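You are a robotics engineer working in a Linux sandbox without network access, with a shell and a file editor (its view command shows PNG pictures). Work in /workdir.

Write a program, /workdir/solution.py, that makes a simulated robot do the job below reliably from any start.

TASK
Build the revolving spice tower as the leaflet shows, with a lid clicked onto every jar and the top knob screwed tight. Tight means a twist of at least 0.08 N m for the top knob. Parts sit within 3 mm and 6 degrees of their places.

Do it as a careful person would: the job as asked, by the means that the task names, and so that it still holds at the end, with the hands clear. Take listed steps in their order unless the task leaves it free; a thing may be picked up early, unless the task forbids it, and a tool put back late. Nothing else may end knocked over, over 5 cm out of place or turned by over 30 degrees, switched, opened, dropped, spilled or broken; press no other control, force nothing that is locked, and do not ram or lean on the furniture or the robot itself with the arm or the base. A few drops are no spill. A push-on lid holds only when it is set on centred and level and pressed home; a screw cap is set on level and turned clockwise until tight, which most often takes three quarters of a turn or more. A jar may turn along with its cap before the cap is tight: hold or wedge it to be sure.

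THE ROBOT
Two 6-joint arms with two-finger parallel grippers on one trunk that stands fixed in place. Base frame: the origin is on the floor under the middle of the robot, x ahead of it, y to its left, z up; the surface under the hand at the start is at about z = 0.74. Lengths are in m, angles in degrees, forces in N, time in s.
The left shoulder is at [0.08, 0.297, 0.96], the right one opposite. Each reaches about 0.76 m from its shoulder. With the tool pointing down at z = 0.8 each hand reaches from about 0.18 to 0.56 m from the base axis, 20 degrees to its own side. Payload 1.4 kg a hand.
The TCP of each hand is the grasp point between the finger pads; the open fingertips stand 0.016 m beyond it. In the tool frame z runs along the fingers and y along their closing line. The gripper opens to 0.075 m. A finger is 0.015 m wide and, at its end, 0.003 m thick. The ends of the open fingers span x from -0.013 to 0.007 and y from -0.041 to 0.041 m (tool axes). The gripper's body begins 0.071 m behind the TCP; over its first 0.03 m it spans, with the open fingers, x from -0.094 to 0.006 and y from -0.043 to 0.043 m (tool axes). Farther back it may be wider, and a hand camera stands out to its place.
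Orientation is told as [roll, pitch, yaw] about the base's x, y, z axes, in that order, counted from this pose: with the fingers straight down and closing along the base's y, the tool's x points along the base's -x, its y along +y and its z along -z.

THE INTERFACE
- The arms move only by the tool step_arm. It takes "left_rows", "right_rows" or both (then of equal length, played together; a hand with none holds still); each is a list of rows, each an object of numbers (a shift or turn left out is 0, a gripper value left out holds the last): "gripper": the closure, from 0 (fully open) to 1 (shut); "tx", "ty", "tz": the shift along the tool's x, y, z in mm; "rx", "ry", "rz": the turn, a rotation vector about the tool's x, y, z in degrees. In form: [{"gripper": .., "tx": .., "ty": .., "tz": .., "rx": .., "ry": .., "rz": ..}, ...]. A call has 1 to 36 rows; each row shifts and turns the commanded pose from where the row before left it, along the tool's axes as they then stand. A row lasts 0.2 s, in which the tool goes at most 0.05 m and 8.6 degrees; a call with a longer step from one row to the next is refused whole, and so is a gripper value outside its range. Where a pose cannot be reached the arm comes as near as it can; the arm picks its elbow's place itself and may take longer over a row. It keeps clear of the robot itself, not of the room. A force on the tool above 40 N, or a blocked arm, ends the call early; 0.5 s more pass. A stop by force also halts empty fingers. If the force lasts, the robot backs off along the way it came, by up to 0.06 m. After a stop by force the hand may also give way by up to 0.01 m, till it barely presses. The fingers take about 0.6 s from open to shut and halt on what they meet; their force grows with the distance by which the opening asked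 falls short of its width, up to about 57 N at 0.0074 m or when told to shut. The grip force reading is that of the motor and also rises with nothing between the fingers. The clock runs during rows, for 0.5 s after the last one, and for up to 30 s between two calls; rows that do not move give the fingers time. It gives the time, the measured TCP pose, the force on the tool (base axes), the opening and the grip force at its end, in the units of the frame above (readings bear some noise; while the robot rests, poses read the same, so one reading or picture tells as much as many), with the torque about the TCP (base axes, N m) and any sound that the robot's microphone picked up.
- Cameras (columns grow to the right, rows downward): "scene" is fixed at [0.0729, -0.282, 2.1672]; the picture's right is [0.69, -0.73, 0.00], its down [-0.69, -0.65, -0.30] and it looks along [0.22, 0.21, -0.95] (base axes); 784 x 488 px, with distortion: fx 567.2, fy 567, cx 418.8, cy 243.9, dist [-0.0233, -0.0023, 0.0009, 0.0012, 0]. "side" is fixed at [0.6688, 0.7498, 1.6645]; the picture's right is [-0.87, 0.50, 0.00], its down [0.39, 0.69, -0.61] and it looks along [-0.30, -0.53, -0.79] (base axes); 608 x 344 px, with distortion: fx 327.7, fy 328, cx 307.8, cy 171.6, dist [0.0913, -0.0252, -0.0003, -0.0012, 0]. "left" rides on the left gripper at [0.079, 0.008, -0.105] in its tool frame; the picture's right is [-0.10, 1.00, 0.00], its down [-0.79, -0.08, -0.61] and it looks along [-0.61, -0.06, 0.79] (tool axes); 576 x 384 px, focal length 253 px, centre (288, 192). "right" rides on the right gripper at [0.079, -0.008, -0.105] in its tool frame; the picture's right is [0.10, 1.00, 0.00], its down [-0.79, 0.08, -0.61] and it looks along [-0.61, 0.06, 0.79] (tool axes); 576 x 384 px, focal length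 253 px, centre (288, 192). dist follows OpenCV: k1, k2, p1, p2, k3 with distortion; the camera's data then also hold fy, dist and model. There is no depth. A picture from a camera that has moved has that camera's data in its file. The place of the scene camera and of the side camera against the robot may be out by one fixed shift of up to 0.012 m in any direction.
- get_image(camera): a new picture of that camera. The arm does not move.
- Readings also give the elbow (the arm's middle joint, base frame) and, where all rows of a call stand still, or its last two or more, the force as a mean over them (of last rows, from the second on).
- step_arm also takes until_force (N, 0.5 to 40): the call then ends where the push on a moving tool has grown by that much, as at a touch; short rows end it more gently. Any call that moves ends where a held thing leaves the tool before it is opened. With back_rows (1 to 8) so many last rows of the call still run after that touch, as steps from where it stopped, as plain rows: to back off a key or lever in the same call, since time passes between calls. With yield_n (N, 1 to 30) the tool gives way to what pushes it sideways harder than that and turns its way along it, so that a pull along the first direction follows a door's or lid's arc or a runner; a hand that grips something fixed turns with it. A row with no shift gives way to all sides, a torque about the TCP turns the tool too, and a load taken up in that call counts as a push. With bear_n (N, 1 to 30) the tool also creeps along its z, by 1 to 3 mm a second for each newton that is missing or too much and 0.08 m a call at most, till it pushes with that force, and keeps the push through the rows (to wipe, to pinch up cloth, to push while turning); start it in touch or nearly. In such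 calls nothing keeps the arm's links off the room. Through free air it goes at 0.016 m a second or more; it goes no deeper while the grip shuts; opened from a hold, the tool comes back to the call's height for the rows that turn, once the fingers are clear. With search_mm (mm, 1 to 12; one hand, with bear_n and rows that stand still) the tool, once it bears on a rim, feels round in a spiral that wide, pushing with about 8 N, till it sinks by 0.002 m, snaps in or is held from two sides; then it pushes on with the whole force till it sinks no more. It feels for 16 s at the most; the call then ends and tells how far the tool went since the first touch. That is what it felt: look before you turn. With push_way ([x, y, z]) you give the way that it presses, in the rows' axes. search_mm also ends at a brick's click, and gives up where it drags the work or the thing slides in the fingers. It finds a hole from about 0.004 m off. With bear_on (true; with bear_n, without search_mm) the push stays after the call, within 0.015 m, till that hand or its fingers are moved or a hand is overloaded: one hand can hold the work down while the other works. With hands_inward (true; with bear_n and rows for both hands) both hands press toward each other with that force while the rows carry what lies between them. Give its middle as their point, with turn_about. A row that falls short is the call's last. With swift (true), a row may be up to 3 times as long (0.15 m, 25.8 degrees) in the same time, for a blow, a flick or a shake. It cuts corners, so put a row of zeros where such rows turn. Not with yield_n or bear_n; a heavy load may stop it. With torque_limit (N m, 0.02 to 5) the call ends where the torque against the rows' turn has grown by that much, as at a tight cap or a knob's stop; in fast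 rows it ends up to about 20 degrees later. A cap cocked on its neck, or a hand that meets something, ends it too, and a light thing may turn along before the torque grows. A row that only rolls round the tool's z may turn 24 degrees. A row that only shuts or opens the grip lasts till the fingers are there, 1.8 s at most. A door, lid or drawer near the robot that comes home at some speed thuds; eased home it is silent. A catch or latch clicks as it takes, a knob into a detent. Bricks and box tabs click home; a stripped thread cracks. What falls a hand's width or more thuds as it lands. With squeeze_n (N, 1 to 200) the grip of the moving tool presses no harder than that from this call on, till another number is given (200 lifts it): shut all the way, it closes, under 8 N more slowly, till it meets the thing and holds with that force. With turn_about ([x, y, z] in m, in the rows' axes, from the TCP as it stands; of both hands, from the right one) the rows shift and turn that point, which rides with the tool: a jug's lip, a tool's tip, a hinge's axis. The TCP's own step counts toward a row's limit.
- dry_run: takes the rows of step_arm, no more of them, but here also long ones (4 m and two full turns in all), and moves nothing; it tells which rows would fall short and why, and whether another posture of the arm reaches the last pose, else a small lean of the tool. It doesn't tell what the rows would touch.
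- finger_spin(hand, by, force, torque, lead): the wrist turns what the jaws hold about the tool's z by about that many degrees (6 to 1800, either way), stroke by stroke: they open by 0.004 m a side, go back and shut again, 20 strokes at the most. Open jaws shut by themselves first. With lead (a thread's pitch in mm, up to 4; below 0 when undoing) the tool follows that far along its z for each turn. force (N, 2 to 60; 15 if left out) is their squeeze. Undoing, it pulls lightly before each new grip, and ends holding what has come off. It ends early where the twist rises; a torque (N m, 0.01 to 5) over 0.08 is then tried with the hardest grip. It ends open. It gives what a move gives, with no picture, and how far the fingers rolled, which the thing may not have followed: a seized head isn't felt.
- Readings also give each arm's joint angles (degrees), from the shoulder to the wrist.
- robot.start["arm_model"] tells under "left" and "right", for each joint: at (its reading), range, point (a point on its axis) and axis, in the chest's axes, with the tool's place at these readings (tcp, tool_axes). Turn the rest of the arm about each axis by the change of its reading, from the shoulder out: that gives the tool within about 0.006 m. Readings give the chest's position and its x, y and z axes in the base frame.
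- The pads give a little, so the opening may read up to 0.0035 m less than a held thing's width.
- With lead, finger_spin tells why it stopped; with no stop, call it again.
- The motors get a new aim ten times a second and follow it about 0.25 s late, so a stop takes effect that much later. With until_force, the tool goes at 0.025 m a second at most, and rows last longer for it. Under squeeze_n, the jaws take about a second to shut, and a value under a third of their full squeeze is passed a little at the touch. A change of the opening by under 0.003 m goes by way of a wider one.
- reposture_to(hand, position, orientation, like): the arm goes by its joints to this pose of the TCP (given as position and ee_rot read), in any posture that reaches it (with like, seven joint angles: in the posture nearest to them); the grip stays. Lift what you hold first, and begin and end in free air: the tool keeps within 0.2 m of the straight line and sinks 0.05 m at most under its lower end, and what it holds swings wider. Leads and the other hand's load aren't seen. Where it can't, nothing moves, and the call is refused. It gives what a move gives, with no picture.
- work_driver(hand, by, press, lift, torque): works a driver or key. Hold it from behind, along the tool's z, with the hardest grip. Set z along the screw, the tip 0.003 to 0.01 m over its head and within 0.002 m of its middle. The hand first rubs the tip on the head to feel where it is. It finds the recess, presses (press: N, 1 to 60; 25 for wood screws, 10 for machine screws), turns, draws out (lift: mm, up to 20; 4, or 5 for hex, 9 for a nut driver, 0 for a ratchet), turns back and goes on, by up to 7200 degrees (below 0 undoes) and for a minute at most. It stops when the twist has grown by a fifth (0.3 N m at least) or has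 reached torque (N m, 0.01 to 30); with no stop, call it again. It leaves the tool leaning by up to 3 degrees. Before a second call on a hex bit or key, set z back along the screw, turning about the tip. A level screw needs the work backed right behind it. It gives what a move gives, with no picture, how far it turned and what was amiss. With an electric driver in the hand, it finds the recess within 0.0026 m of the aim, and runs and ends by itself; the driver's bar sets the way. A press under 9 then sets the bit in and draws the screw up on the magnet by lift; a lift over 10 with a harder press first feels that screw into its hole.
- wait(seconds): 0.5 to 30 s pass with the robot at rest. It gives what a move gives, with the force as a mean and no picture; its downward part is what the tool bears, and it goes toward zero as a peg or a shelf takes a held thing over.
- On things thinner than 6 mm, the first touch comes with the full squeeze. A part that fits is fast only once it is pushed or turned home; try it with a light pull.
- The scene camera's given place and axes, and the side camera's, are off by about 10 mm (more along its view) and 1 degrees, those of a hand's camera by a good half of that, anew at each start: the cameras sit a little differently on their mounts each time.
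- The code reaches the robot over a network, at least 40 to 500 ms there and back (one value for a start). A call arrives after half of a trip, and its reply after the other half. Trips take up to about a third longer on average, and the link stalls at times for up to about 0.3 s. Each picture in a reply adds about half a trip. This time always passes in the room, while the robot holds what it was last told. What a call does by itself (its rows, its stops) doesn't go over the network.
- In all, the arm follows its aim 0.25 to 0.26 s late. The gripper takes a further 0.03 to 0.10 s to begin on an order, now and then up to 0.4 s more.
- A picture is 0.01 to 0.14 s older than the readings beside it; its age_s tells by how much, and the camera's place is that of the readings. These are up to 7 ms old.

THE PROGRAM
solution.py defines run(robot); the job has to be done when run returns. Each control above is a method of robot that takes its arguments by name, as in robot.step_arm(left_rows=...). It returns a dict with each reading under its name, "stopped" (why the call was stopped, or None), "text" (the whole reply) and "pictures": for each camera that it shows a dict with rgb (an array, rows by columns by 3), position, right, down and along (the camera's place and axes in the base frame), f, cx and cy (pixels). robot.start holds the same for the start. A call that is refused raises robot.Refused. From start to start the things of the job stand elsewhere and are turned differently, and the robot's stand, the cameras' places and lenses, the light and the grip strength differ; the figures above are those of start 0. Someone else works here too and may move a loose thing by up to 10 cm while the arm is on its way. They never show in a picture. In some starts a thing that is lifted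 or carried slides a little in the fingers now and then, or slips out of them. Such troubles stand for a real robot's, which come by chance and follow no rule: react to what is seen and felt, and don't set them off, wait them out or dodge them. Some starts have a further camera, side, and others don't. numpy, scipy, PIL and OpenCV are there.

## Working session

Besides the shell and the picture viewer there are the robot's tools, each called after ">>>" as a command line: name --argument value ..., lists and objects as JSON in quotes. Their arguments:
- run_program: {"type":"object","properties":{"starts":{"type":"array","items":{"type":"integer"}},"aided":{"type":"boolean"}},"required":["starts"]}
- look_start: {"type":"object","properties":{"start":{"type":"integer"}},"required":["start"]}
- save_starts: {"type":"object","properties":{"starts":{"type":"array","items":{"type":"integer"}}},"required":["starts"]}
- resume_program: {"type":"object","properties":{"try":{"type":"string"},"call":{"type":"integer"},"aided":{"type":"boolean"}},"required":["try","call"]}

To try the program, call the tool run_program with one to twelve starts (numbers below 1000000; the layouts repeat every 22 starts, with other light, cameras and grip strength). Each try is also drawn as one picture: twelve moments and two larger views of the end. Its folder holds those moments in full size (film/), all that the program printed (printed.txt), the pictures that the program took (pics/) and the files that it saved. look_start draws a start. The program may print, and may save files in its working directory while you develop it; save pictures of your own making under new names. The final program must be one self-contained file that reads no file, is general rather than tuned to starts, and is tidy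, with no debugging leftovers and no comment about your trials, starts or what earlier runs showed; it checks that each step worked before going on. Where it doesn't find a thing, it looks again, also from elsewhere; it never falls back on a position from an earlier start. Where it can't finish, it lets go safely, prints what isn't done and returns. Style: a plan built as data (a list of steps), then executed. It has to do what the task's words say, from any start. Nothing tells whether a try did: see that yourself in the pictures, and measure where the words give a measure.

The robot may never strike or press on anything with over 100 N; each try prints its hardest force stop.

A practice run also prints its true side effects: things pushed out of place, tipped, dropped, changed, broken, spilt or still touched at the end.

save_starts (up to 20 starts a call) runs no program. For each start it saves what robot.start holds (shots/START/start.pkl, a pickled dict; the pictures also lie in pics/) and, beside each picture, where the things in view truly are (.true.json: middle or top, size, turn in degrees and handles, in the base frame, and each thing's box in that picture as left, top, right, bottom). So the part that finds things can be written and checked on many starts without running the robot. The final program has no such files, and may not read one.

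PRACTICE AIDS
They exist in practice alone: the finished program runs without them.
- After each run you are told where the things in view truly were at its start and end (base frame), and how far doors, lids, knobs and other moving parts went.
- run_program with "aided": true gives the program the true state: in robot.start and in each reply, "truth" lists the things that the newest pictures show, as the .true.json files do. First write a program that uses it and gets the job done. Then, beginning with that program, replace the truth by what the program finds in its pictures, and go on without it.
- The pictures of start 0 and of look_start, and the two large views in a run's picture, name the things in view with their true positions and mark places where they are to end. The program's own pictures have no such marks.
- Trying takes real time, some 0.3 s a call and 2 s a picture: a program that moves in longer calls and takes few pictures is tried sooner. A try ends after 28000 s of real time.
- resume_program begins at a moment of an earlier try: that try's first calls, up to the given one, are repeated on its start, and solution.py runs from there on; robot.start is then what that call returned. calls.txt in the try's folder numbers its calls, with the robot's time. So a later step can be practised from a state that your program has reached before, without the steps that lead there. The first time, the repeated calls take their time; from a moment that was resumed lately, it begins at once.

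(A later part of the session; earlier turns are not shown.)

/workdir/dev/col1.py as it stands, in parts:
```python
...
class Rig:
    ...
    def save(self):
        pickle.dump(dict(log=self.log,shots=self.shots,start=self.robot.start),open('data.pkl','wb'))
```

>>> run_program --starts '[285,289,287,270,271,272,273,274,275,276,277,278]'

```text
start 285: the program ran to its end; ended at 1652 s after 773 calls; force stops 0; side effects: none; picture: runs/041_start285/film.png
truly, at the start (base frame, m): spice tower foot middle [0.54, -0.06, 0.838], turned -90.0 degrees; large carousel middle [0.578, 0.125, 0.764], turned -90.0 degrees; large spice jar middle [0.335, 0.157, 0.771], turned -149.0 degrees; large spice jar middle [0.337, 0.031, 0.767], turned -117.0 degrees; large spice jar middle [0.434, 0.115, 0.776], turned 66.0 degrees; large spice jar middle [0.488, 0.249, 0.776], turned 2.0 degrees; small carousel middle [0.578, -0.245, 0.78], turned -90.0 degrees; small spice jar middle [0.319, -0.16, 0.763], turned -99.0 degrees; small spice jar middle [0.409, -0.501, 0.763], turned -91.0 degrees; small spice jar middle [0.655, -0.512, 0.763], turned 156.0 degrees; small spice jar middle [0.438, -0.315, 0.772], turned -40.0 degrees; spacer tube middle [0.37, -0.173, 0.776], turned 106.0 degrees; large spice jar lid middle [0.72, 0.197, 0.746], turned 159.0 degrees; large spice jar lid middle [0.471, 0.327, 0.754], turned -150.0 degrees; large spice jar lid middle [0.45, 0.428, 0.746], turned 71.0 degrees; large spice jar lid middle [0.595, 0.27, 0.755], turned 129.0 degrees
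truly, at the end (base frame, m): spice tower foot middle [0.539, -0.06, 0.838], turned -91.0 degrees; large carousel middle [0.539, -0.061, 0.782], turned 114.0 degrees; large spice jar middle [0.522, -0.103, 0.798], turned -35.0 degrees; large spice jar middle [0.556, -0.017, 0.798], turned 83.0 degrees; large spice jar middle [0.496, -0.044, 0.798], turned -4.0 degrees; large spice jar middle [0.582, -0.077, 0.798], turned 175.0 degrees; small carousel middle [0.54, -0.06, 0.883], turned -100.0 degrees; small spice jar middle [0.516, -0.025, 0.879], turned -95.0 degrees; small spice jar middle [0.506, -0.084, 0.879], turned -39.0 degrees; small spice jar middle [0.574, -0.036, 0.879], turned 33.0 degrees; small spice jar middle [0.564, -0.095, 0.879], turned 83.0 degrees; spacer tube middle [0.539, -0.06, 0.824], turned 72.0 degrees; large spice jar lid middle [0.556, -0.017, 0.825], turned 56.0 degrees; large spice jar lid middle [0.496, -0.044, 0.825], turned 129.0 degrees; large spice jar lid middle [0.522, -0.103, 0.825], turned 124.0 degrees; large spice jar lid middle [0.582, -0.077, 0.825], turned -72.0 degrees
The spice tower is built.

start 289: the program ran to its end; ended at 1702 s after 760 calls; force stops 0; side effects: none; picture: runs/041_start289/film.png
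truly, at the start (base frame, m): spice tower foot middle [0.44, 0.04, 0.838], turned -90.0 degrees; large carousel middle [0.478, 0.225, 0.764], turned -90.0 degrees; large spice jar middle [0.214, 0.055, 0.767], turned 84.0 degrees; large spice jar middle [0.226, 0.2, 0.767], turned 85.0 degrees; large spice jar middle [0.238, 0.288, 0.772], turned -128.0 degrees; large spice jar middle [0.342, 0.214, 0.776], turned -26.0 degrees; small carousel middle [0.478, -0.145, 0.78], turned -90.0 degrees; small spice jar middle [0.23, -0.081, 0.763], turned 168.0 degrees; small spice jar middle [0.317, 0.079, 0.772], turned 82.0 degrees; small spice jar middle [0.311, -0.403, 0.763], turned 0.0 degrees; small spice jar middle [0.503, -0.266, 0.772], turned -83.0 degrees; spacer tube middle [0.232, -0.14, 0.767], turned -151.0 degrees; large spice jar lid middle [0.639, 0.319, 0.746], turned -28.0 degrees; large spice jar lid middle [0.225, 0.377, 0.746], turned 43.0 degrees; large spice jar lid middle [0.456, 0.502, 0.746], turned -61.0 degrees; large spice jar lid middle [0.495, 0.368, 0.755], turned -145.0 degrees
truly, at the end (base frame, m): spice tower foot middle [0.44, 0.04, 0.838], turned -90.0 degrees; large carousel middle [0.439, 0.04, 0.782], turned 6.0 degrees; large spice jar middle [0.403, 0.069, 0.798], turned -94.0 degrees; large spice jar middle [0.41, 0.004, 0.798], turned 48.0 degrees; large spice jar middle [0.469, 0.075, 0.798], turned -15.0 degrees; large spice jar middle [0.475, 0.01, 0.798], turned 54.0 degrees; small carousel middle [0.44, 0.04, 0.883], turned -98.0 degrees; small spice jar middle [0.474, 0.065, 0.879], turned -62.0 degrees; small spice jar middle [0.415, 0.074, 0.879], turned 74.0 degrees; small spice jar middle [0.465, 0.006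, 0.879], turned 177.0 degrees; small spice jar middle [0.406, 0.015, 0.879], turned -57.0 degrees; spacer tube middle [0.439, 0.04, 0.824], turned -85.0 degrees; large spice jar lid middle [0.469, 0.075, 0.825], turned -156.0 degrees; large spice jar lid middle [0.41, 0.004, 0.825], turned 18.0 degrees; large spice jar lid middle [0.403, 0.069, 0.825], turned -131.0 degrees; large spice jar lid middle [0.475, 0.01, 0.825], turned -10.0 degrees
The spice tower is built.

start 287: the program ran to its end; ended at 1881 s after 807 calls; force stops 1, the hardest at 40 N; side effects: none; picture: runs/041_start287/film.png
truly, at the start (base frame, m): spice tower foot middle [0.49, 0.09, 0.838], turned -90.0 degrees; large carousel middle [0.523, 0.302, 0.764], turned 84.0 degrees; large spice jar middle [0.258, 0.217, 0.761], turned 96.0 degrees; large spice jar middle [0.327, 0.073, 0.776], turned 114.0 degrees; large spice jar middle [0.283, 0.491, 0.767], turned 131.0 degrees; large spice jar middle [0.287, 0.367, 0.767], turned -94.0 degrees; small carousel middle [0.528, -0.095, 0.78], turned -90.0 degrees; small spice jar middle [0.521, -0.199, 0.772], turned 57.0 degrees; small spice jar middle [0.309, -0.333, 0.763], turned 14.0 degrees; small spice jar middle [0.259, -0.145, 0.758], turned 88.0 degrees; small spice jar middle [0.292, -0.022, 0.763], turned -62.0 degrees; spacer tube middle [0.278, -0.21, 0.767], turned -85.0 degrees; large spice jar lid middle [0.458, 0.538, 0.746], turned 98.0 degrees; large spice jar lid middle [0.627, 0.465, 0.751], turned 59.0 degrees; large spice jar lid middle [0.71, 0.363, 0.746], turned 159.0 degrees; large spice jar lid middle [0.361, 0.526, 0.746], turned -67.0 degrees
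truly, at the end (base frame, m): spice tower foot middle [0.49, 0.09, 0.838], turned -90.0 degrees; large carousel middle [0.49, 0.09, 0.782], turned 29.0 degrees; large spice jar middle [0.476, 0.046, 0.798], turned 36.0 degrees; large spice jar middle [0.445, 0.103, 0.798], turned 142.0 degrees; large spice jar middle [0.503, 0.135, 0.798], turned -40.0 degrees; large spice jar middle [0.533, 0.078, 0.798], turned 9.0 degrees; small carousel middle [0.49, 0.09, 0.883], turned -94.0 degrees; small spice jar middle [0.459, 0.063, 0.879], turned 84.0 degrees; small spice jar middle [0.522, 0.118, 0.879], turned -64.0 degrees; small spice jar middle [0.518, 0.059, 0.879], turned 87.0 degrees; small spice jar middle [0.462, 0.122, 0.879], turned -59.0 degrees; spacer tube middle [0.489, 0.09, 0.824], turned -58.0 degrees; large spice jar lid middle [0.533, 0.078, 0.825], turned -129.0 degrees; large spice jar lid middle [0.503, 0.135, 0.825], turned -69.0 degrees; large spice jar lid middle [0.445, 0.103, 0.825], turned 172.0 degrees; large spice jar lid middle [0.476, 0.046, 0.825], turned -31.0 degrees
The spice tower is built.

start 270: the program ran to its end; ended at 1680 s after 776 calls; force stops 0; side effects: none; picture: runs/041_start270/film.png
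truly, at the start (base frame, m): spice tower foot middle [0.54, -0.06, 0.838], turned -90.0 degrees; large carousel middle [0.533, 0.11, 0.764], turned -7.0 degrees; large spice jar middle [0.345, -0.104, 0.773], turned -96.0 degrees; large spice jar middle [0.454, 0.238, 0.776], turned -33.0 degrees; large spice jar middle [0.74, 0.241, 0.767], turned 16.0 degrees; large spice jar middle [0.328, 0.22, 0.767], turned -173.0 degrees; small carousel middle [0.701, -0.442, 0.777], turned 5.0 degrees; small spice jar middle [0.329, 0.047, 0.763], turned 113.0 degrees; small spice jar middle [0.322, -0.248, 0.763], turned -114.0 degrees; small spice jar middle [0.31, -0.42, 0.758], turned 96.0 degrees; small spice jar middle [0.56, -0.535, 0.763], turned 162.0 degrees; spacer tube middle [0.404, 0.076, 0.776], turned 7.0 degrees; large spice jar lid middle [0.557, 0.292, 0.755], turned -121.0 degrees; large spice jar lid middle [0.336, 0.304, 0.746], turned 0.0 degrees; large spice jar lid middle [0.649, 0.411, 0.746], turned 144.0 degrees; large spice jar lid middle [0.466, 0.329, 0.753], turned -84.0 degrees
truly, at the end (base frame, m): spice tower foot middle [0.54, -0.06, 0.838], turned -90.0 degrees; large carousel middle [0.54, -0.06, 0.782], turned -4.0 degrees; large spice jar middle [0.57, -0.094, 0.798], turned -6.0 degrees; large spice jar middle [0.51, -0.025, 0.798], turned -71.0 degrees; large spice jar middle [0.574, -0.03, 0.798], turned -110.0 degrees; large spice jar middle [0.505, -0.09, 0.798], turned 170.0 degrees; small carousel middle [0.54, -0.06, 0.883], turned -8.0 degrees; small spice jar middle [0.514, -0.026, 0.879], turned 17.0 degrees; small spice jar middle [0.564, -0.094, 0.879], turned -27.0 degrees; small spice jar middle [0.573, -0.035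, 0.879], turned 148.0 degrees; small spice jar middle [0.505, -0.085, 0.879], turned -138.0 degrees; spacer tube middle [0.54, -0.059, 0.824], turned -89.0 degrees; large spice jar lid middle [0.505, -0.09, 0.825], turned -94.0 degrees; small spice jar lid middle [0.514, -0.026, 0.901], turned -86.0 degrees; small spice jar lid middle [0.564, -0.094, 0.901], turned -133.0 degrees; small spice jar lid middle [0.573, -0.035, 0.901], turned 97.0 degrees
The spice tower is built.

start 271: the program ran to its end; ended at 1519 s after 740 calls; force stops 0; side effects: none; picture: runs/041_start271/film.png
truly, at the start (base frame, m): spice tower foot middle [0.526, 0.044, 0.838], turned 168.0 degrees; large carousel middle [0.521, 0.262, 0.764], turned -91.0 degrees; large spice jar middle [0.363, 0.242, 0.776], turned 89.0 degrees; large spice jar middle [0.286, 0.181, 0.767], turned 17.0 degrees; large spice jar middle [0.376, 0.516, 0.767], turned -111.0 degrees; large spice jar middle [0.279, 0.26, 0.767], turned -51.0 degrees; small carousel middle [0.528, -0.145, 0.78], turned -90.0 degrees; small spice jar middle [0.358, 0.086, 0.772], turned 154.0 degrees; small spice jar middle [0.689, -0.324, 0.763], turned 55.0 degrees; small spice jar middle [0.677, -0.226, 0.763], turned -104.0 degrees; small spice jar middle [0.444, -0.247, 0.772], turned 166.0 degrees; spacer tube middle [0.276, 0.357, 0.75], turned 95.0 degrees; large spice jar lid middle [0.383, 0.175, 0.755], turned -29.0 degrees; large spice jar lid middle [0.425, 0.419, 0.755], turned 52.0 degrees; large spice jar lid middle [0.697, 0.343, 0.746], turned 48.0 degrees; large spice jar lid middle [0.604, 0.48, 0.746], turned 101.0 degrees
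truly, at the end (base frame, m): spice tower foot middle [0.525, 0.045, 0.838], turned 167.0 degrees; large carousel middle [0.525, 0.045, 0.782], turned -85.0 degrees; large spice jar middle [0.496, 0.01, 0.798], turned 136.0 degrees; large spice jar middle [0.561, 0.016, 0.798], turned 90.0 degrees; large spice jar middle [0.49, 0.075, 0.798], turned -178.0 degrees; large spice jar middle [0.554, 0.08, 0.798], turned 110.0 degrees; small carousel middle [0.526, 0.045, 0.883], turned -82.0 degrees; small spice jar middle [0.492, 0.07, 0.879], turned 153.0 degrees; small spice jar middle [0.551, 0.079, 0.879], turned -74.0 degrees; small spice jar middle [0.56, 0.02, 0.879], turned 30.0 degrees; small spice jar middle [0.5, 0.011, 0.879], turned -161.0 degrees; spacer tube middle [0.525, 0.045, 0.824], turned 52.0 degrees; large spice jar lid middle [0.554, 0.08, 0.825], turned 149.0 degrees; large spice jar lid middle [0.561, 0.016, 0.825], turned 177.0 degrees; large spice jar lid middle [0.49, 0.075, 0.825], turned 8.0 degrees; large spice jar lid middle [0.496, 0.01, 0.825], turned 134.0 degrees
The spice tower is built.

start 272: the program ran to its end; ended at 1473 s after 734 calls; force stops 0; side effects: none; picture: runs/041_start272/film.png
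truly, at the start (base frame, m): spice tower foot middle [0.54, -0.06, 0.838], turned -90.0 degrees; large carousel middle [0.556, 0.117, 0.764], turned -7.0 degrees; large spice jar middle [0.323, 0.027, 0.767], turned 1.0 degrees; large spice jar middle [0.401, 0.159, 0.776], turned 39.0 degrees; large spice jar middle [0.525, 0.28, 0.776], turned 177.0 degrees; large spice jar middle [0.45, 0.318, 0.776], turned -29.0 degrees; small carousel middle [0.577, -0.278, 0.78], turned -22.0 degrees; small spice jar middle [0.412, -0.369, 0.772], turned 89.0 degrees; small spice jar middle [0.396, -0.013, 0.772], turned 57.0 degrees; small spice jar middle [0.328, -0.07, 0.763], turned -1.0 degrees; small spice jar middle [0.335, -0.498, 0.758], turned -174.0 degrees; spacer tube middle [0.328, 0.096, 0.767], turned -164.0 degrees; large spice jar lid middle [0.571, 0.413, 0.746], turned -53.0 degrees; large spice jar lid middle [0.741, 0.315, 0.746], turned 41.0 degrees; large spice jar lid middle [0.358, 0.393, 0.746], turned 84.0 degrees; large spice jar lid middle [0.379, 0.237, 0.755], turned 97.0 degrees
truly, at the end (base frame, m): spice tower foot middle [0.539, -0.061, 0.838], turned -91.0 degrees; large carousel middle [0.539, -0.061, 0.782], turned -6.0 degrees; large spice jar middle [0.51, -0.025, 0.798], turned -95.0 degrees; large spice jar middle [0.503, -0.09, 0.798], turned 27.0 degrees; large spice jar middle [0.574, -0.032, 0.798], turned 33.0 degrees; large spice jar middle [0.568, -0.096, 0.798], turned 98.0 degrees; small carousel middle [0.539, -0.061, 0.883], turned 62.0 degrees; small spice jar middle [0.579, -0.048, 0.879], turned -53.0 degrees; small spice jar middle [0.552, -0.101, 0.879], turned 122.0 degrees; small spice jar middle [0.499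, -0.073, 0.879], turned 65.0 degrees; small spice jar middle [0.527, -0.02, 0.879], turned 148.0 degrees; spacer tube middle [0.539, -0.061, 0.824], turned 149.0 degrees; large spice jar lid middle [0.568, -0.096, 0.825], turned 63.0 degrees; large spice jar lid middle [0.51, -0.025, 0.825], turned -10.0 degrees; large spice jar lid middle [0.503, -0.09, 0.825], turned 96.0 degrees; large spice jar lid middle [0.574, -0.032, 0.825], turned -90.0 degrees
The spice tower is built.

start 273: the program ran to its end; ended at 1619 s after 745 calls; force stops 0; side effects: none; picture: runs/041_start273/film.png
truly, at the start (base frame, m): spice tower foot middle [0.54, 0.04, 0.838], turned -90.0 degrees; large carousel middle [0.578, 0.225, 0.764], turned -90.0 degrees; large spice jar middle [0.433, 0.489, 0.767], turned -168.0 degrees; large spice jar middle [0.331, 0.202, 0.767], turned 156.0 degrees; large spice jar middle [0.549, 0.37, 0.776], turned 151.0 degrees; large spice jar middle [0.378, 0.377, 0.776], turned -42.0 degrees; small carousel middle [0.578, -0.145, 0.78], turned -90.0 degrees; small spice jar middle [0.339, -0.037, 0.763], turned -13.0 degrees; small spice jar middle [0.342, -0.105, 0.763], turned 77.0 degrees; small spice jar middle [0.471, -0.167, 0.772], turned -103.0 degrees; small spice jar middle [0.369, -0.39, 0.763], turned -140.0 degrees; spacer tube middle [0.344, 0.255, 0.767], turned -95.0 degrees; large spice jar lid middle [0.353, 0.474, 0.746], turned 19.0 degrees; large spice jar lid middle [0.438, 0.199, 0.755], turned -26.0 degrees; large spice jar lid middle [0.735, 0.384, 0.746], turned -118.0 degrees; large spice jar lid middle [0.51, 0.519, 0.746], turned -34.0 degrees
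truly, at the end (base frame, m): spice tower foot middle [0.538, 0.041, 0.838], turned -90.0 degrees; large carousel middle [0.538, 0.041, 0.782], turned -82.0 degrees; large spice jar middle [0.575, 0.014, 0.798], turned -54.0 degrees; large spice jar middle [0.565, 0.078, 0.798], turned -32.0 degrees; large spice jar middle [0.51, 0.004, 0.798], turned -167.0 degrees; large spice jar middle [0.501, 0.069, 0.798], turned -93.0 degrees; small carousel middle [0.538, 0.041, 0.883], turned -21.0 degrees; small spice jar middle [0.5, 0.024, 0.879], turned 63.0 degrees; small spice jar middle [0.521, 0.08, 0.879], turned 66.0 degrees; small spice jar middle [0.577, 0.058, 0.879], turned 156.0 degrees; small spice jar middle [0.556, 0.003, 0.879], turned -22.0 degrees; spacer tube middle [0.539, 0.041, 0.824], turned -138.0 degrees; large spice jar lid middle [0.51, 0.004, 0.825], turned 42.0 degrees; large spice jar lid middle [0.565, 0.078, 0.825], turned 155.0 degrees; large spice jar lid middle [0.501, 0.069, 0.825], turned -162.0 degrees; large spice jar lid middle [0.575, 0.014, 0.825], turned 86.0 degrees
The spice tower is built.

start 274: the program ran to its end; ended at 1598 s after 756 calls; force stops 0; side effects: none; picture: runs/041_start274/film.png
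truly, at the start (base frame, m): spice tower foot middle [0.44, 0.14, 0.838], turned -90.0 degrees; large carousel middle [0.478, 0.325, 0.764], turned -90.0 degrees; large spice jar middle [0.305, 0.255, 0.776], turned -90.0 degrees; large spice jar middle [0.268, 0.328, 0.776], turned 163.0 degrees; large spice jar middle [0.297, 0.433, 0.776], turned 60.0 degrees; large spice jar middle [0.577, 0.448, 0.772], turned -167.0 degrees; small carousel middle [0.452, -0.07, 0.78], turned -140.0 degrees; small spice jar middle [0.235, 0.223, 0.763], turned 111.0 degrees; small spice jar middle [0.641, -0.258, 0.763], turned -90.0 degrees; small spice jar middle [0.316, -0.178, 0.772], turned -160.0 degrees; small spice jar middle [0.628, -0.087, 0.763], turned 164.0 degrees; spacer tube middle [0.326, 0.334, 0.776], turned -159.0 degrees; large spice jar lid middle [0.311, 0.171, 0.755], turned 83.0 degrees; large spice jar lid middle [0.277, 0.59, 0.746], turned 76.0 degrees; large spice jar lid middle [0.319, 0.509, 0.755], turned 81.0 degrees; large spice jar lid middle [0.481, 0.555, 0.746], turned -105.0 degrees
truly, at the end (base frame, m): spice tower foot middle [0.44, 0.14, 0.838], turned -91.0 degrees; large carousel middle [0.44, 0.141, 0.782], turned -79.0 degrees; large spice jar middle [0.478, 0.115, 0.798], turned -18.0 degrees; large spice jar middle [0.466, 0.178, 0.798], turned -51.0 degrees; large spice jar middle [0.401, 0.166, 0.798], turned -30.0 degrees; large spice jar middle [0.414, 0.102, 0.798], turned -121.0 degrees; small carousel middle [0.44, 0.141, 0.883], turned -72.0 degrees; small spice jar middle [0.421, 0.103, 0.879], turned -129.0 degrees; small spice jar middle [0.478, 0.122, 0.879], turned 52.0 degrees; small spice jar middle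 [0.403, 0.159, 0.879], turned -126.0 degrees; small spice jar middle [0.459, 0.178, 0.879], turned 22.0 degrees; spacer tube middle [0.439, 0.141, 0.824], turned 119.0 degrees; large spice jar lid middle [0.466, 0.178, 0.825], turned -100.0 degrees; large spice jar lid middle [0.414, 0.102, 0.825], turned 87.0 degrees; large spice jar lid middle [0.401, 0.166, 0.825], turned -5.0 degrees; large spice jar lid middle [0.478, 0.115, 0.825], turned 12.0 degrees
The spice tower is built.

start 275: the program ran to its end; ended at 1719 s after 729 calls; force stops 0; side effects: none; picture: runs/041_start275/film.png
truly, at the start (base frame, m): spice tower foot middle [0.54, 0.04, 0.838], turned -90.0 degrees; large carousel middle [0.578, 0.225, 0.764], turned -90.0 degrees; large spice jar middle [0.422, 0.295, 0.776], turned -172.0 degrees; large spice jar middle [0.364, 0.493, 0.767], turned -143.0 degrees; large spice jar middle [0.337, 0.397, 0.771], turned -109.0 degrees; large spice jar middle [0.443, 0.393, 0.776], turned -90.0 degrees; small carousel middle [0.578, -0.145, 0.78], turned -90.0 degrees; small spice jar middle [0.335, 0.15, 0.763], turned -65.0 degrees; small spice jar middle [0.681, -0.408, 0.763], turned 55.0 degrees; small spice jar middle [0.445, -0.408, 0.763], turned -100.0 degrees; small spice jar middle [0.721, -0.246, 0.763], turned 36.0 degrees; spacer tube middle [0.324, 0.004, 0.75], turned -95.0 degrees; large spice jar lid middle [0.551, 0.516, 0.746], turned 6.0 degrees; large spice jar lid middle [0.334, 0.272, 0.746], turned 14.0 degrees; large spice jar lid middle [0.676, 0.351, 0.752], turned 142.0 degrees; large spice jar lid middle [0.457, 0.226, 0.755], turned -89.0 degrees
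truly, at the end (base frame, m): spice tower foot middle [0.54, 0.041, 0.838], turned -91.0 degrees; large carousel middle [0.54, 0.041, 0.782], turned -80.0 degrees; large spice jar middle [0.502, 0.067, 0.798], turned 160.0 degrees; large spice jar middle [0.513, 0.003, 0.798], turned -118.0 degrees; large spice jar middle [0.566, 0.079, 0.798], turned 160.0 degrees; large spice jar middle [0.577, 0.015, 0.798], turned 41.0 degrees; small carousel middle [0.54, 0.041, 0.883], turned -89.0 degrees; small spice jar middle [0.51, 0.07, 0.879], turned -79.0 degrees; small spice jar middle [0.57, 0.011, 0.879], turned -172.0 degrees; small spice jar middle [0.511, 0.01, 0.879], turned -49.0 degrees; small spice jar middle [0.569, 0.071, 0.879], turned -111.0 degrees; spacer tube middle [0.54, 0.041, 0.824], turned 139.0 degrees; large spice jar lid middle [0.566, 0.079, 0.825], turned -141.0 degrees; large spice jar lid middle [0.502, 0.067, 0.825], turned 10.0 degrees; large spice jar lid middle [0.513, 0.003, 0.825], turned -171.0 degrees; small spice jar lid middle [0.511, 0.01, 0.901], turned -75.0 degrees
The spice tower is built.

start 276: the program ran to its end; ended at 1846 s after 800 calls; force stops 0; side effects: none; picture: runs/041_start276/film.png
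truly, at the start (base frame, m): spice tower foot middle [0.526, -0.107, 0.838], turned 90.0 degrees; large carousel middle [0.528, 0.075, 0.764], turned -90.0 degrees; large spice jar middle [0.693, 0.136, 0.767], turned -117.0 degrees; large spice jar middle [0.262, 0.098, 0.762], turned -92.0 degrees; large spice jar middle [0.35, 0.21, 0.776], turned 2.0 degrees; large spice jar middle [0.617, 0.358, 0.767], turned -91.0 degrees; small carousel middle [0.528, -0.295, 0.78], turned -90.0 degrees; small spice jar middle [0.273, -0.109, 0.763], turned -74.0 degrees; small spice jar middle [0.414, -0.397, 0.772], turned 44.0 degrees; small spice jar middle [0.273, -0.281, 0.763], turned -121.0 degrees; small spice jar middle [0.523, -0.458, 0.772], turned -66.0 degrees; spacer tube middle [0.34, 0.015, 0.776], turned -96.0 degrees; large spice jar lid middle [0.427, 0.158, 0.755], turned -90.0 degrees; large spice jar lid middle [0.532, 0.202, 0.755], turned 82.0 degrees; large spice jar lid middle [0.494, 0.278, 0.753], turned 173.0 degrees; large spice jar lid middle [0.379, 0.347, 0.746], turned 160.0 degrees
truly, at the end (base frame, m): spice tower foot middle [0.525, -0.107, 0.838], turned 89.0 degrees; large carousel middle [0.525, -0.107, 0.782], turned -99.0 degrees; large spice jar middle [0.562, -0.08, 0.798], turned 90.0 degrees; large spice jar middle [0.552, -0.145, 0.798], turned 114.0 degrees; large spice jar middle [0.487, -0.134, 0.798], turned -20.0 degrees; large spice jar middle [0.498, -0.069, 0.798], turned -152.0 degrees; small carousel middle [0.525, -0.107, 0.883], turned -104.0 degrees; small spice jar middle [0.503, -0.071, 0.879], turned -71.0 degrees; small spice jar middle [0.488, -0.129, 0.879], turned 79.0 degrees; small spice jar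 middle [0.56, -0.085, 0.879], turned 178.0 degrees; small spice jar middle [0.546, -0.143, 0.879], turned 70.0 degrees; spacer tube middle [0.525, -0.107, 0.824], turned -142.0 degrees; large spice jar lid middle [0.562, -0.08, 0.825], turned 88.0 degrees; large spice jar lid middle [0.552, -0.145, 0.825], turned -137.0 degrees; large spice jar lid middle [0.498, -0.069, 0.825], turned 72.0 degrees; large spice jar lid middle [0.487, -0.134, 0.825], turned -170.0 degrees
The spice tower is built.

start 277: the program ran to its end; ended at 1715 s after 814 calls; force stops 1, the hardest at 40 N; side effects: none; picture: runs/041_start277/film.png
truly, at the start (base frame, m): spice tower foot middle [0.428, 0.229, 0.838], turned -111.0 degrees; large carousel middle [0.478, 0.425, 0.764], turned -90.0 degrees; large spice jar middle [0.231, 0.341, 0.767], turned 161.0 degrees; large spice jar middle [0.351, 0.431, 0.776], turned 3.0 degrees; large spice jar middle [0.286, 0.671, 0.767], turned -110.0 degrees; large spice jar middle [0.234, 0.543, 0.767], turned -75.0 degrees; small carousel middle [0.48, 0.005, 0.78], turned -88.0 degrees; small spice jar middle [0.24, 0.193, 0.763], turned 13.0 degrees; small spice jar middle [0.577, -0.178, 0.763], turned 57.0 degrees; small spice jar middle [0.241, -0.083, 0.767], turned 32.0 degrees; small spice jar middle [0.362, -0.235, 0.763], turned 137.0 degrees; spacer tube middle [0.427, 0.11, 0.776], turned -48.0 degrees; large spice jar lid middle [0.353, 0.546, 0.755], turned -135.0 degrees; large spice jar lid middle [0.221, 0.459, 0.746], turned -123.0 degrees; large spice jar lid middle [0.451, 0.7, 0.746], turned 40.0 degrees; large spice jar lid middle [0.648, 0.618, 0.746], turned -4.0 degrees
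truly, at the end (base frame, m): spice tower foot middle [0.429, 0.23, 0.838], turned -111.0 degrees; large carousel middle [0.428, 0.229, 0.782], turned -136.0 degrees; large spice jar middle [0.427, 0.184, 0.798], turned 161.0 degrees; large spice jar middle [0.43, 0.276, 0.798], turned -114.0 degrees; large spice jar middle [0.382, 0.231, 0.798], turned -175.0 degrees; large spice jar middle [0.474, 0.228, 0.798], turned 90.0 degrees; small carousel middle [0.429, 0.23, 0.883], turned -139.0 degrees; small spice jar middle [0.432, 0.272, 0.879], turned -20.0 degrees; small spice jar middle [0.387, 0.232, 0.879], turned 30.0 degrees; small spice jar middle [0.426, 0.187, 0.879], turned -160.0 degrees; small spice jar middle [0.471, 0.226, 0.879], turned 12.0 degrees; spacer tube middle [0.429, 0.23, 0.824], turned -85.0 degrees; large spice jar lid middle [0.427, 0.184, 0.825], turned -84.0 degrees; large spice jar lid middle [0.382, 0.231, 0.825], turned 140.0 degrees; large spice jar lid middle [0.474, 0.228, 0.825], turned 173.0 degrees; large spice jar lid middle [0.43, 0.276, 0.825], turned -103.0 degrees
The spice tower is built.

start 278: the program ran to its end; ended at 1907 s after 956 calls; force stops 0; side effects: none; picture: runs/041_start278/film.png
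truly, at the start (base frame, m): spice tower foot middle [0.59, -0.11, 0.838], turned -90.0 degrees; large carousel middle [0.628, 0.075, 0.764], turned -90.0 degrees; large spice jar middle [0.444, 0.175, 0.776], turned 70.0 degrees; large spice jar middle [0.385, 0.062, 0.771], turned 45.0 degrees; large spice jar middle [0.368, -0.131, 0.767], turned 109.0 degrees; large spice jar middle [0.758, 0.335, 0.767], turned -82.0 degrees; small carousel middle [0.641, -0.283, 0.78], turned -99.0 degrees; small spice jar middle [0.452, -0.3, 0.772], turned 46.0 degrees; small spice jar middle [0.375, -0.466, 0.763], turned 63.0 degrees; small spice jar middle [0.66, -0.559, 0.763], turned -90.0 degrees; small spice jar middle [0.729, -0.395, 0.767], turned 39.0 degrees; spacer tube middle [0.534, -0.293, 0.776], turned 105.0 degrees; large spice jar lid middle [0.485, 0.095, 0.755], turned 16.0 degrees; large spice jar lid middle [0.52, 0.365, 0.746], turned 43.0 degrees; large spice jar lid middle [0.769, 0.138, 0.746], turned 64.0 degrees; large spice jar lid middle [0.543, 0.21, 0.755], turned -105.0 degrees
truly, at the end (base frame, m): spice tower foot middle [0.586, -0.112, 0.838], turned -91.0 degrees; large carousel middle [0.586, -0.112, 0.782], turned -103.0 degrees; large spice jar middle [0.562, -0.072, 0.798], turned -19.0 degrees; large spice jar middle [0.625, -0.088, 0.798], turned -134.0 degrees; large spice jar middle [0.547, -0.136, 0.798], turned 107.0 degrees; large spice jar middle [0.61, -0.151, 0.798], turned -28.0 degrees; small carousel middle [0.586, -0.112, 0.883], turned -108.0 degrees; small spice jar middle [0.548, -0.131, 0.879], turned 62.0 degrees; small spice jar middle [0.566, -0.074, 0.879], turned 27.0 degrees; small spice jar middle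 [0.623, -0.093, 0.879], turned 137.0 degrees; small spice jar middle [0.604, -0.149, 0.879], turned 164.0 degrees; spacer tube middle [0.586, -0.112, 0.824], turned 74.0 degrees; large spice jar lid middle [0.61, -0.151, 0.825], turned 91.0 degrees; large spice jar lid middle [0.562, -0.072, 0.825], turned -79.0 degrees; large spice jar lid middle [0.547, -0.136, 0.825], turned 45.0 degrees; large spice jar lid middle [0.625, -0.088, 0.825], turned 61.0 degrees
The spice tower is built.
```

```bash
cd /workdir && cat dev/ends.py && python3 dev/ends.py 041; for s in 287 277; do grep reposture runs/041_start$s/calls.txt | tr '\n' ';'; echo; done; cat dev/seq.py dev/at.py
```

```text
import sys,glob,json,numpy as np,cv2
from PIL import Image, ImageDraw
runs=sorted(glob.glob(f'/workdir/runs/{sys.argv[1]}_*'))
W=Image.new('RGB',(1560,260*((len(runs)+5)//6)))
for i,r in enumerate(runs):
    c=json.load(open(r+'/pics/000_scene.json')); h=json.load(open([f for f in sorted(glob.glob(r+'/pics/*.json'),key=lambda f:int(f.split('/')[-1].split('_')[0])) if 'scene' not in f][-1]))
    p=np.array(h['position'])+.15*np.array(h['along'])-.06*np.array(h['down']); d=np.array([*p[:2],.9])-c['position']
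    u=c['cx']+c['f']*d@c['right']/(d@c['along']); v=c['cy']+c['f']*d@c['down']/(d@c['along']); k=c['f']*.12/(d@c['along'])
    f=sorted(glob.glob(r+'/pics/*scene.png'),key=lambda f:int(f.split('/')[-1].split('_')[0]))[-1]
    im=Image.open(f).crop([int(x) for x in (u-k,v-k,u+k,v+k)]).resize((260,260),Image.LANCZOS); ImageDraw.Draw(im).text((3,3),r[-3:],fill=(0,255,0)); W.paste(im,(260*(i%6),260*(i//6)))
W.save('/tmp/m.png')
2 5.8 s reposture_to;4 11.7 s reposture_to;23 46.9 s reposture_to;41 82.9 s reposture_to;193 468.5 s reposture_to;295 682.8 s reposture_to;328 753.0 s reposture_to;411 939.9 s reposture_to;432 987.2 s reposture_to;482 1105.2 s reposture_to;525 1206.1 s reposture_to;533 1225.9 s reposture_to;668 1512.9 s reposture_to;806 1880.5 s reposture_to;
2 5.5 s reposture_to;4 11.7 s reposture_to;23 39.6 s reposture_to;41 71.6 s reposture_to;281 594.1 s reposture_to;314 659.5 s reposture_to;377 807.6 s reposture_to;427 906.3 s reposture_to;448 952.0 s reposture_to;568 1192.1 s reposture_to;600 1248.2 s reposture_to;623 1295.6 s reposture_to;813 1715.1 s reposture_to;
import glob,json,sys
r='/workdir/runs/'+sys.argv[1]
G=[l.split() for l in open(r+'/calls.txt') if 'get_image' in l]
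P=[f for f in sorted(glob.glob(r+'/pics/*.png'),key=lambda f:int(f.split('/')[-1].split('_')[0])) if '/000_' not in f]
print(' '.join(f"{g[0]}:{f.split('_')[-1][0]}" for g,f in zip(G,P)))
# at.py run firstcall lastcall : montage of the pictures taken between these calls
import sys,glob,json
from PIL import Image, ImageDraw
r='/workdir/runs/'+sys.argv[1]
G=[l.split() for l in open(r+'/calls.txt') if 'get_image' in l]
P=[f for f in sorted(glob.glob(r+'/pics/*.png'),key=lambda f:int(f.split('/')[-1].split('_')[0])) if '/000_' not in f]
rs=list(zip(map(int,sys.argv[2::2]),map(int,sys.argv[3::2])))
S=[(g,f) for g,f in zip(G,P) if any(a<=int(g[0])<=b for a,b in rs)]
W=Image.new('RGB',(420*min(4,len(S)),280*((len(S)+3)//4)))
for i,(g,f) in enumerate(S):
    im=Image.open(f).resize((420,280)); ImageDraw.Draw(im).text((3,3),f'{g[0]} {g[1]}s {f.split("/")[-1]}',fill=(0,255,0)); W.paste(im,(420*(i%4),280*(i//4)))
    j=json.load(open(f[:-3]+'json')); print(g[0],f.split('/')[-1],j['position'],j['along'])
W.save('/tmp/m.png')
```

View /tmp/m.png

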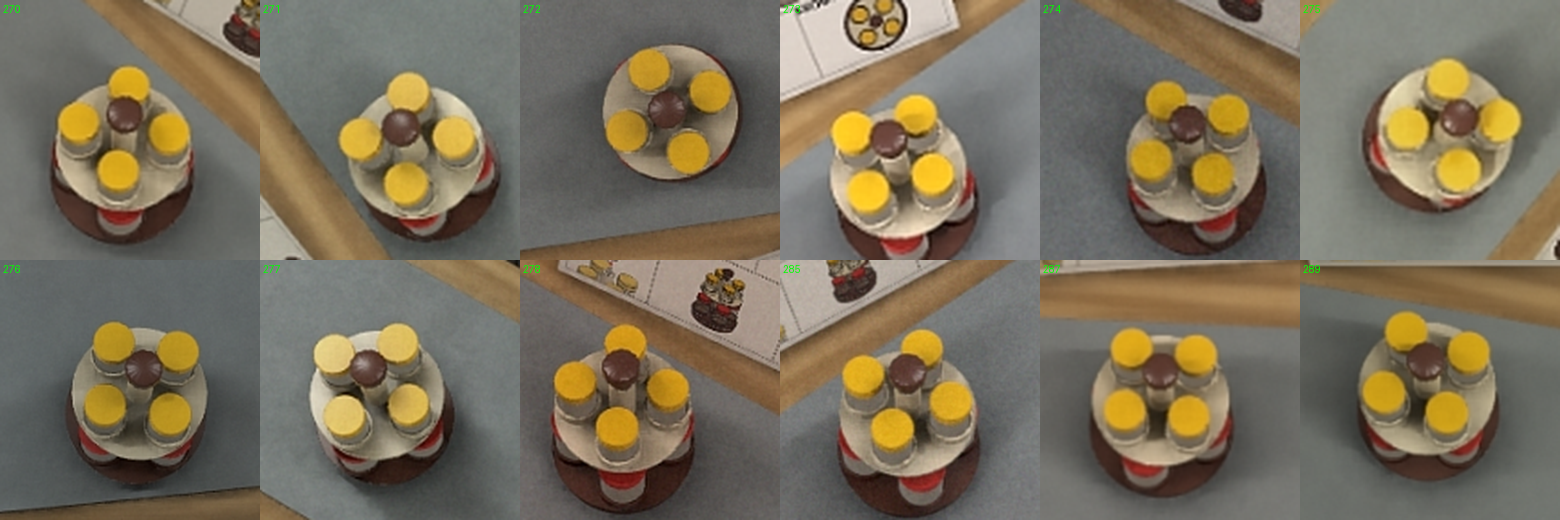

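```bash
cd /workdir && for r in 041_start287 041_start277 039_start265; do echo $r; python3 dev/seq.py $r; grep -B4 -A2 reposture runs/$r/calls.txt | awk '{printf "%s %s %s; ", $1,$2,substr($4,1,3)} /--/{print ""}' | tail -n +4; echo; done
```

```text
041_start287
5:s 7:l 9:l 11:l 13:l 15:l 17:l 19:l 21:l 25:r 27:r 29:r 31:r 33:r 35:r 37:r 39:r 44:l 48:l 50:l 65:l 69:l 73:l 75:l 84:l 87:l 94:l 97:l 101:l 103:l 112:l 115:l 122:l 125:l 129:l 131:l 140:l 143:l 147:l 149:l 155:l 159:l 166:l 169:l 173:l 175:l 184:l 187:l 189:l 191:l 194:s 197:l 201:l 203:l 214:l 217:l 224:l 227:l 231:l 233:l 244:l 247:l 254:l 257:l 261:l 263:l 274:l 283:l 290:l 293:l 298:l 306:l 309:l 320:l 329:s 333:l 337:l 338:s 340:l 354:l 358:l 362:l 363:s 365:l 376:l 380:l 384:l 386:l 393:l 400:l 409:l 414:r 418:r 420:r 429:r 435:l 442:l 445:l 449:l 451:l 460:l 463:l 470:l 473:l 480:l 485:r 488:r 492:r 494:r 500:r 504:r 510:r 512:r 521:r 527:l 529:l 531:l 534:s 537:r 541:r 543:r 554:r 557:r 564:r 567:r 571:r 573:r 583:r 586:r 593:r 596:r 600:r 602:r 613:r 616:r 623:r 626:r 630:r 632:r 643:r 646:r 650:r 652:r 665:r 671:l 807:s
189 458.5 get; 190 461.1 ste; 191 461.5 get; 192 467.5 ste; 193 468.5 rep; 194 468.8 get; 195 474.6 ste; --  ; 
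291 677.8 ste; 292 679.1 ste; 293 679.3 get; 294 681.7 ste; 295 682.8 rep; 296 689.4 ste; 297 690.5 ste; --  ; 
324 742.4 ste; 325 743.6 ste; 326 745.6 ste; 327 751.9 ste; 328 753.0 rep; 329 753.2 get; 330 767.0 ste; --  ; 
407 928.5 ste; 408 930.6 ste; 409 931.0 get; 410 938.8 ste; 411 939.9 rep; 412 945.9 ste; 413 947.2 ste; --  ; 
428 975.1 ste; 429 975.4 get; 430 984.6 ste; 431 986.2 ste; 432 987.2 rep; 433 994.3 ste; 434 995.7 ste; --  ; 
478 1094.7 ste; 479 1096.1 ste; 480 1096.4 get; 481 1104.1 ste; 482 1105.2 rep; 483 1110.0 ste; 484 1111.0 ste; --  ; 
521 1193.9 get; 522 1195.6 ste; 523 1203.7 ste; 524 1205.1 ste; 525 1206.1 rep; 526 1212.6 ste; 527 1213.0 get; --  ; 
529 1215.8 get; 530 1218.0 ste; 531 1218.2 get; 532 1224.9 ste; 533 1225.9 rep; 534 1226.2 get; 535 1232.2 ste; --  ; 
664 1500.8 ste; 665 1501.1 get; 666 1510.1 ste; 667 1511.9 ste; 668 1512.9 rep; 669 1520.2 ste; 670 1521.5 ste; --  ; 
802 1868.5 ste; 803 1869.7 ste; 804 1871.9 ste; 805 1879.4 ste; 806 1880.5 rep; 807 1880.8 get; 
041_start277
5:s 7:l 9:l 11:l 13:l 15:l 17:l 19:l 21:l 25:r 27:r 29:r 31:r 33:r 35:r 37:r 39:r 44:l 50:l 52:l 65:l 69:l 73:l 75:l 84:l 87:l 94:l 97:l 101:l 103:l 112:l 115:l 122:l 125:l 129:l 131:l 140:l 143:l 150:l 153:l 157:l 159:l 168:l 171:l 175:l 177:l 188:l 191:l 198:l 201:l 205:l 207:l 218:l 221:l 228:l 232:l 236:l 239:l 249:l 252:l 259:l 262:l 266:l 268:l 279:l 282:s 308:r 310:r 312:r 315:s 319:r 327:r 328:s 330:r 339:r 348:r 357:r 373:r 380:l 384:l 385:s 387:l 398:l 402:l 406:l 408:l 416:l 425:l 430:r 434:r 436:r 445:r 451:l 458:l 461:l 465:l 467:l 476:l 479:l 486:l 489:l 493:l 495:l 504:l 507:l 511:l 513:l 523:l 526:l 533:l 536:l 540:l 542:l 553:l 556:l 563:l 566:l 572:l 576:l 578:l 588:l 591:l 598:l 604:r 608:r 610:r 614:r 620:r 626:l 633:l 636:l 640:l 642:l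 653:l 656:l 660:l 662:l 675:l 678:l 814:s
277 585.6 ste; 278 587.4 ste; 279 587.4 get; 280 593.3 ste; 281 594.1 rep; 282 594.1 get; 283 606.1 ste; --  ; 
310 650.2 get; 311 651.8 ste; 312 651.9 get; 313 658.8 ste; 314 659.5 rep; 315 659.6 get; 316 675.9 ste; --  ; 
373 793.2 get; 374 795.6 ste; 375 804.1 ste; 376 806.8 ste; 377 807.6 rep; 378 815.3 ste; 379 816.3 ste; --  ; 
423 894.7 ste; 424 896.5 ste; 425 896.5 get; 426 905.5 ste; 427 906.3 rep; 428 912.7 ste; 429 913.7 ste; --  ; 
444 937.4 ste; 445 937.6 get; 446 948.8 ste; 447 951.2 ste; 448 952.0 rep; 449 958.2 ste; 450 959.2 ste; --  ; 
564 1188.2 ste; 565 1189.2 ste; 566 1189.2 get; 567 1191.3 ste; 568 1192.1 rep; 569 1194.7 ste; 570 1197.5 ste; --  ; 
596 1239.3 ste; 597 1240.5 ste; 598 1240.5 get; 599 1247.4 ste; 600 1248.2 rep; 601 1256.2 ste; 602 1257.4 ste; --  ; 
619 1285.0 ste; 620 1285.1 get; 621 1293.6 ste; 622 1294.8 ste; 623 1295.6 rep; 624 1301.4 ste; 625 1302.1 ste; --  ; 
809 1706.7 ste; 810 1707.7 ste; 811 1709.6 ste; 812 1714.3 ste; 813 1715.1 rep; 814 1715.1 get; 
039_start265
5:s 7:l 9:l 11:l 13:l 15:l 17:l 19:l 21:l 25:r 27:r 29:r 31:r 33:r 35:r 37:r 39:r 44:l 48:l 50:l 63:l 67:l 71:l 73:l 82:l 85:l 92:l 95:l 99:l 101:l 110:l 113:l 120:l 123:l 127:l 129:l 138:l 141:l 145:l 147:l 153:l 157:l 164:l 167:l 171:l 173:l 182:l 185:l 189:l 191:l 201:l 204:l 211:l 214:l 218:l 220:l 231:l 234:l 241:l 244:l 248:l 250:l 261:l 264:l 271:l 274:l 280:l 283:l 293:l 296:s 300:l 304:l 305:s 307:l 319:l 323:l 327:l 328:s 330:l 341:l 345:l 349:l 351:l 359:l 368:l 373:r 379:r 381:r 390:r 393:r 400:r 403:r 407:r 409:r 418:r 421:r 428:r 431:r 434:r 438:r 440:r 446:r 450:r 454:r 456:r 465:r 468:r 472:r 474:r 484:r 490:l 494:l 496:l 507:l 510:l 517:l 522:r 526:r 528:r 539:r 542:r 549:r 552:r 557:r 564:r 571:l 575:l 577:l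 588:l 594:r 598:r 600:r 617:r 623:l 759:s
291 649.7 ste; 292 651.6 ste; 293 651.8 get; 294 659.7 ste; 295 660.6 rep; 296 660.8 get; 297 674.4 ste; --  ; 
366 809.8 ste; 367 811.7 ste; 368 812.0 get; 369 820.0 ste; 370 820.9 rep; 371 826.9 ste; 372 828.0 ste; --  ; 
482 1056.9 ste; 483 1058.8 ste; 484 1059.0 get; 485 1068.2 ste; 486 1069.1 rep; 487 1077.3 ste; 488 1081.8 ste; --  ; 
515 1132.5 ste; 516 1134.0 ste; 517 1134.2 get; 518 1143.1 ste; 519 1144.1 rep; 520 1150.1 ste; 521 1151.0 ste; --  ; 
550 1210.7 ste; 551 1211.8 ste; 552 1212.0 get; 553 1214.3 ste; 554 1215.3 rep; 555 1222.7 ste; 556 1224.7 ste; --  ; 
563 1239.4 ste; 564 1239.6 get; 565 1249.6 ste; 566 1251.4 ste; 567 1252.3 rep; 568 1260.5 ste; 569 1263.0 ste; --  ; 
586 1291.8 ste; 587 1293.8 ste; 588 1294.0 get; 589 1301.3 ste; 590 1302.3 rep; 591 1310.4 ste; 592 1315.7 ste; --  ; 
616 1359.5 ste; 617 1359.7 get; 618 1368.8 ste; 619 1370.5 ste; 620 1371.5 rep; 621 1378.5 ste; 622 1379.4 ste; --  ; 
754 1716.0 ste; 755 1717.2 ste; 756 1719.3 ste; 757 1726.0 ste; 758 1726.9 rep; 759 1727.1 get; 
```

```bash
cd /workdir && python3 dev/at.py 041_start287 293 309; cp /tmp/m.png /tmp/a.png; python3 dev/at.py 041_start277 566 578; cp /tmp/m.png /tmp/b.png; python3 dev/at.py 039_start265 552 575; python3 -c "
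from PIL import Image
m=Image.new('RGB',(1680,840))
for i,f in enumerate('abm'): m.paste(Image.open(f'/tmp/{f}.png'),(0,280*i))
m.save('/tmp/m.png')"; sed -n 291,330p runs/041_start287/calls.txt | tr '\n' ';'
```

```text
293 336_left.png [0.5969, 0.4415, 0.8019] [0.8431, -0.5356, 0.048]
298 342_left.png [0.5952, 0.442, 0.8117] [0.8441, -0.5356, -0.0272]
306 350_left.png [0.5956, 0.4423, 0.8114] [0.8394, -0.5432, -0.0227]
309 353_left.png [0.322, 0.1413, 0.9198] [0.9201, -0.321, -0.2248]
566 618_left.png [0.214, 0.2402, 0.8685] [0.2864, -0.7651, -0.5768]
572 625_left.png [0.2496, 0.257, 0.8414] [0.015, -0.9186, -0.3949]
576 629_left.png [0.2487, 0.258, 0.8427] [0.0158, -0.9194, -0.3929]
578 631_left.png [0.2818, 0.2389, 1.029] [0.8048, -0.025, -0.5931]
552 604_right.png [0.2577, -0.2177, 0.8197] [0.2375, 0.965, -0.1106]
557 609_right.png [0.4747, -0.1156, 0.9537] [0.0354, 0.9621, -0.2707]
564 616_right.png [0.2951, 0.016, 0.9536] [0.8779, 0.3927, -0.2738]
571 624_left.png [0.3349, 0.0057, 0.8704] [-0.3645, -0.7956, -0.484]
575 628_left.png [0.3371, 0.0057, 0.8727] [-0.3542, -0.7988, -0.4863]
291 677.8 s step_arm;292 679.1 s step_arm;293 679.3 s get_image;294 681.7 s step_arm;295 682.8 s reposture_to;296 689.4 s step_arm;297 690.5 s step_arm;298 690.7 s get_image;299 693.2 s step_arm;300 694.5 s step_arm;301 696.5 s step_arm;302 697.9 s step_arm;303 699.5 s step_arm;304 701.3 s step_arm;305 703.3 s step_arm;306 703.6 s get_image;307 712.4 s step_arm;308 714.1 s step_arm;309 714.4 s get_image;310 716.9 s step_arm;311 719.1 s step_arm;312 720.9 s step_arm;313 724.1 s step_arm;314 725.5 s step_arm;315 727.0 s step_arm;316 728.2 s step_arm;317 729.4 s step_arm;318 730.6 s step_arm;319 732.6 s step_arm;320 732.9 s get_image;321 737.4 s step_arm;322 738.8 s step_arm;323 741.0 s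 step_arm;324 742.4 s step_arm;325 743.6 s step_arm;326 745.6 s step_arm;327 751.9 s step_arm;328 753.0 s reposture_to;329 753.2 s get_image;330 767.0 s step_arm;
```

View /tmp/m.png

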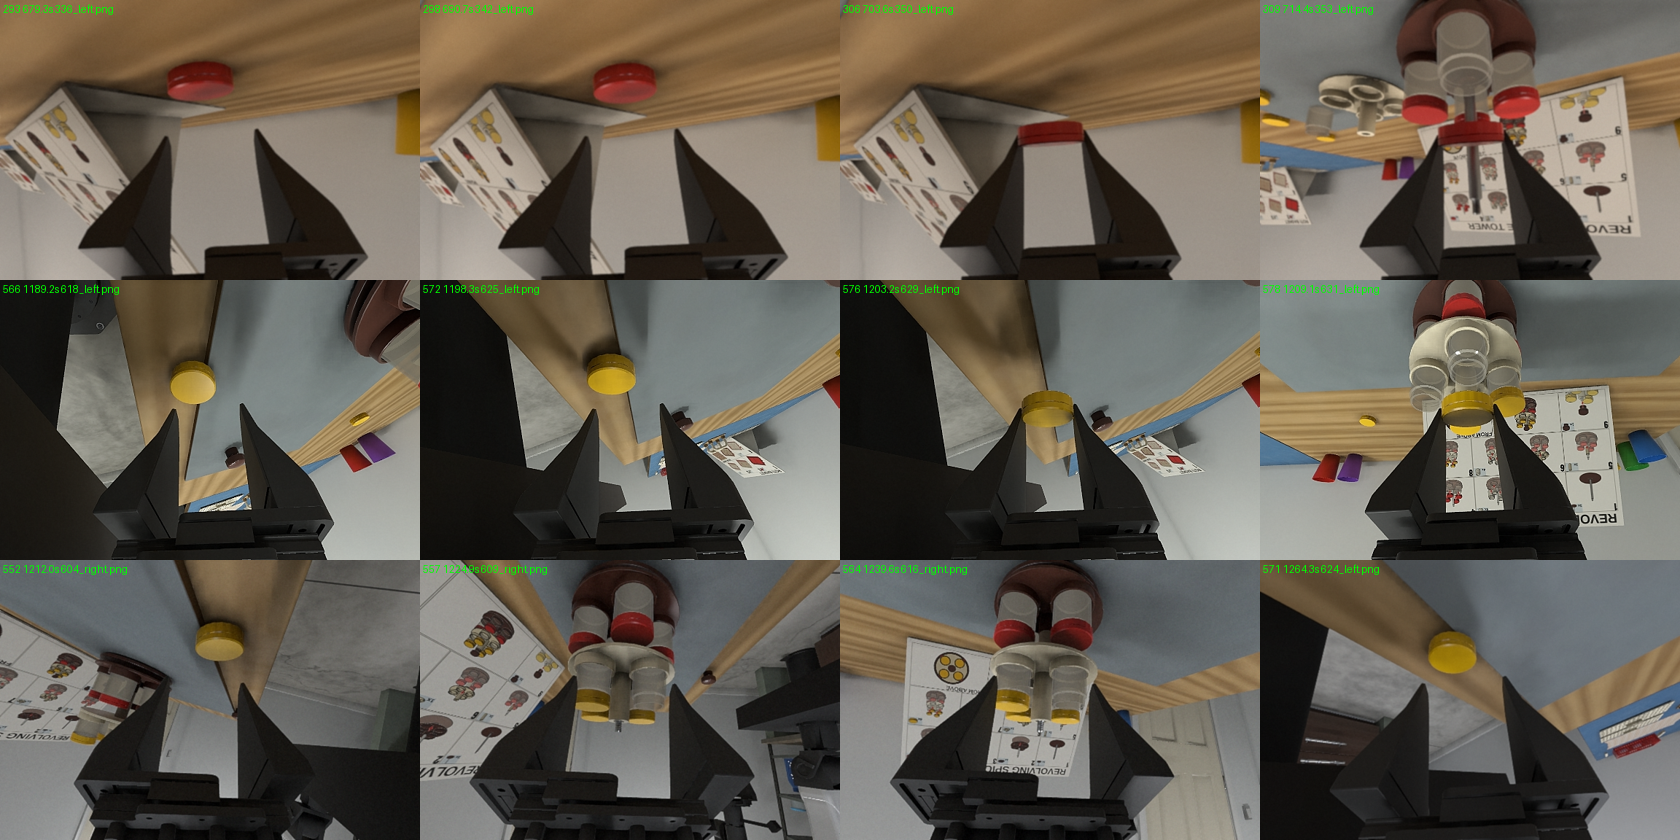

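```bash
cd /workdir && cmp solution.py old/solution_tidy041.py && echo same; python3 -c "print(sorted(s%22 for s in [279,280,281,282,283,284,286,288,290,291]))"
```

```text
same
[0, 2, 4, 5, 15, 16, 17, 18, 19, 20]
```

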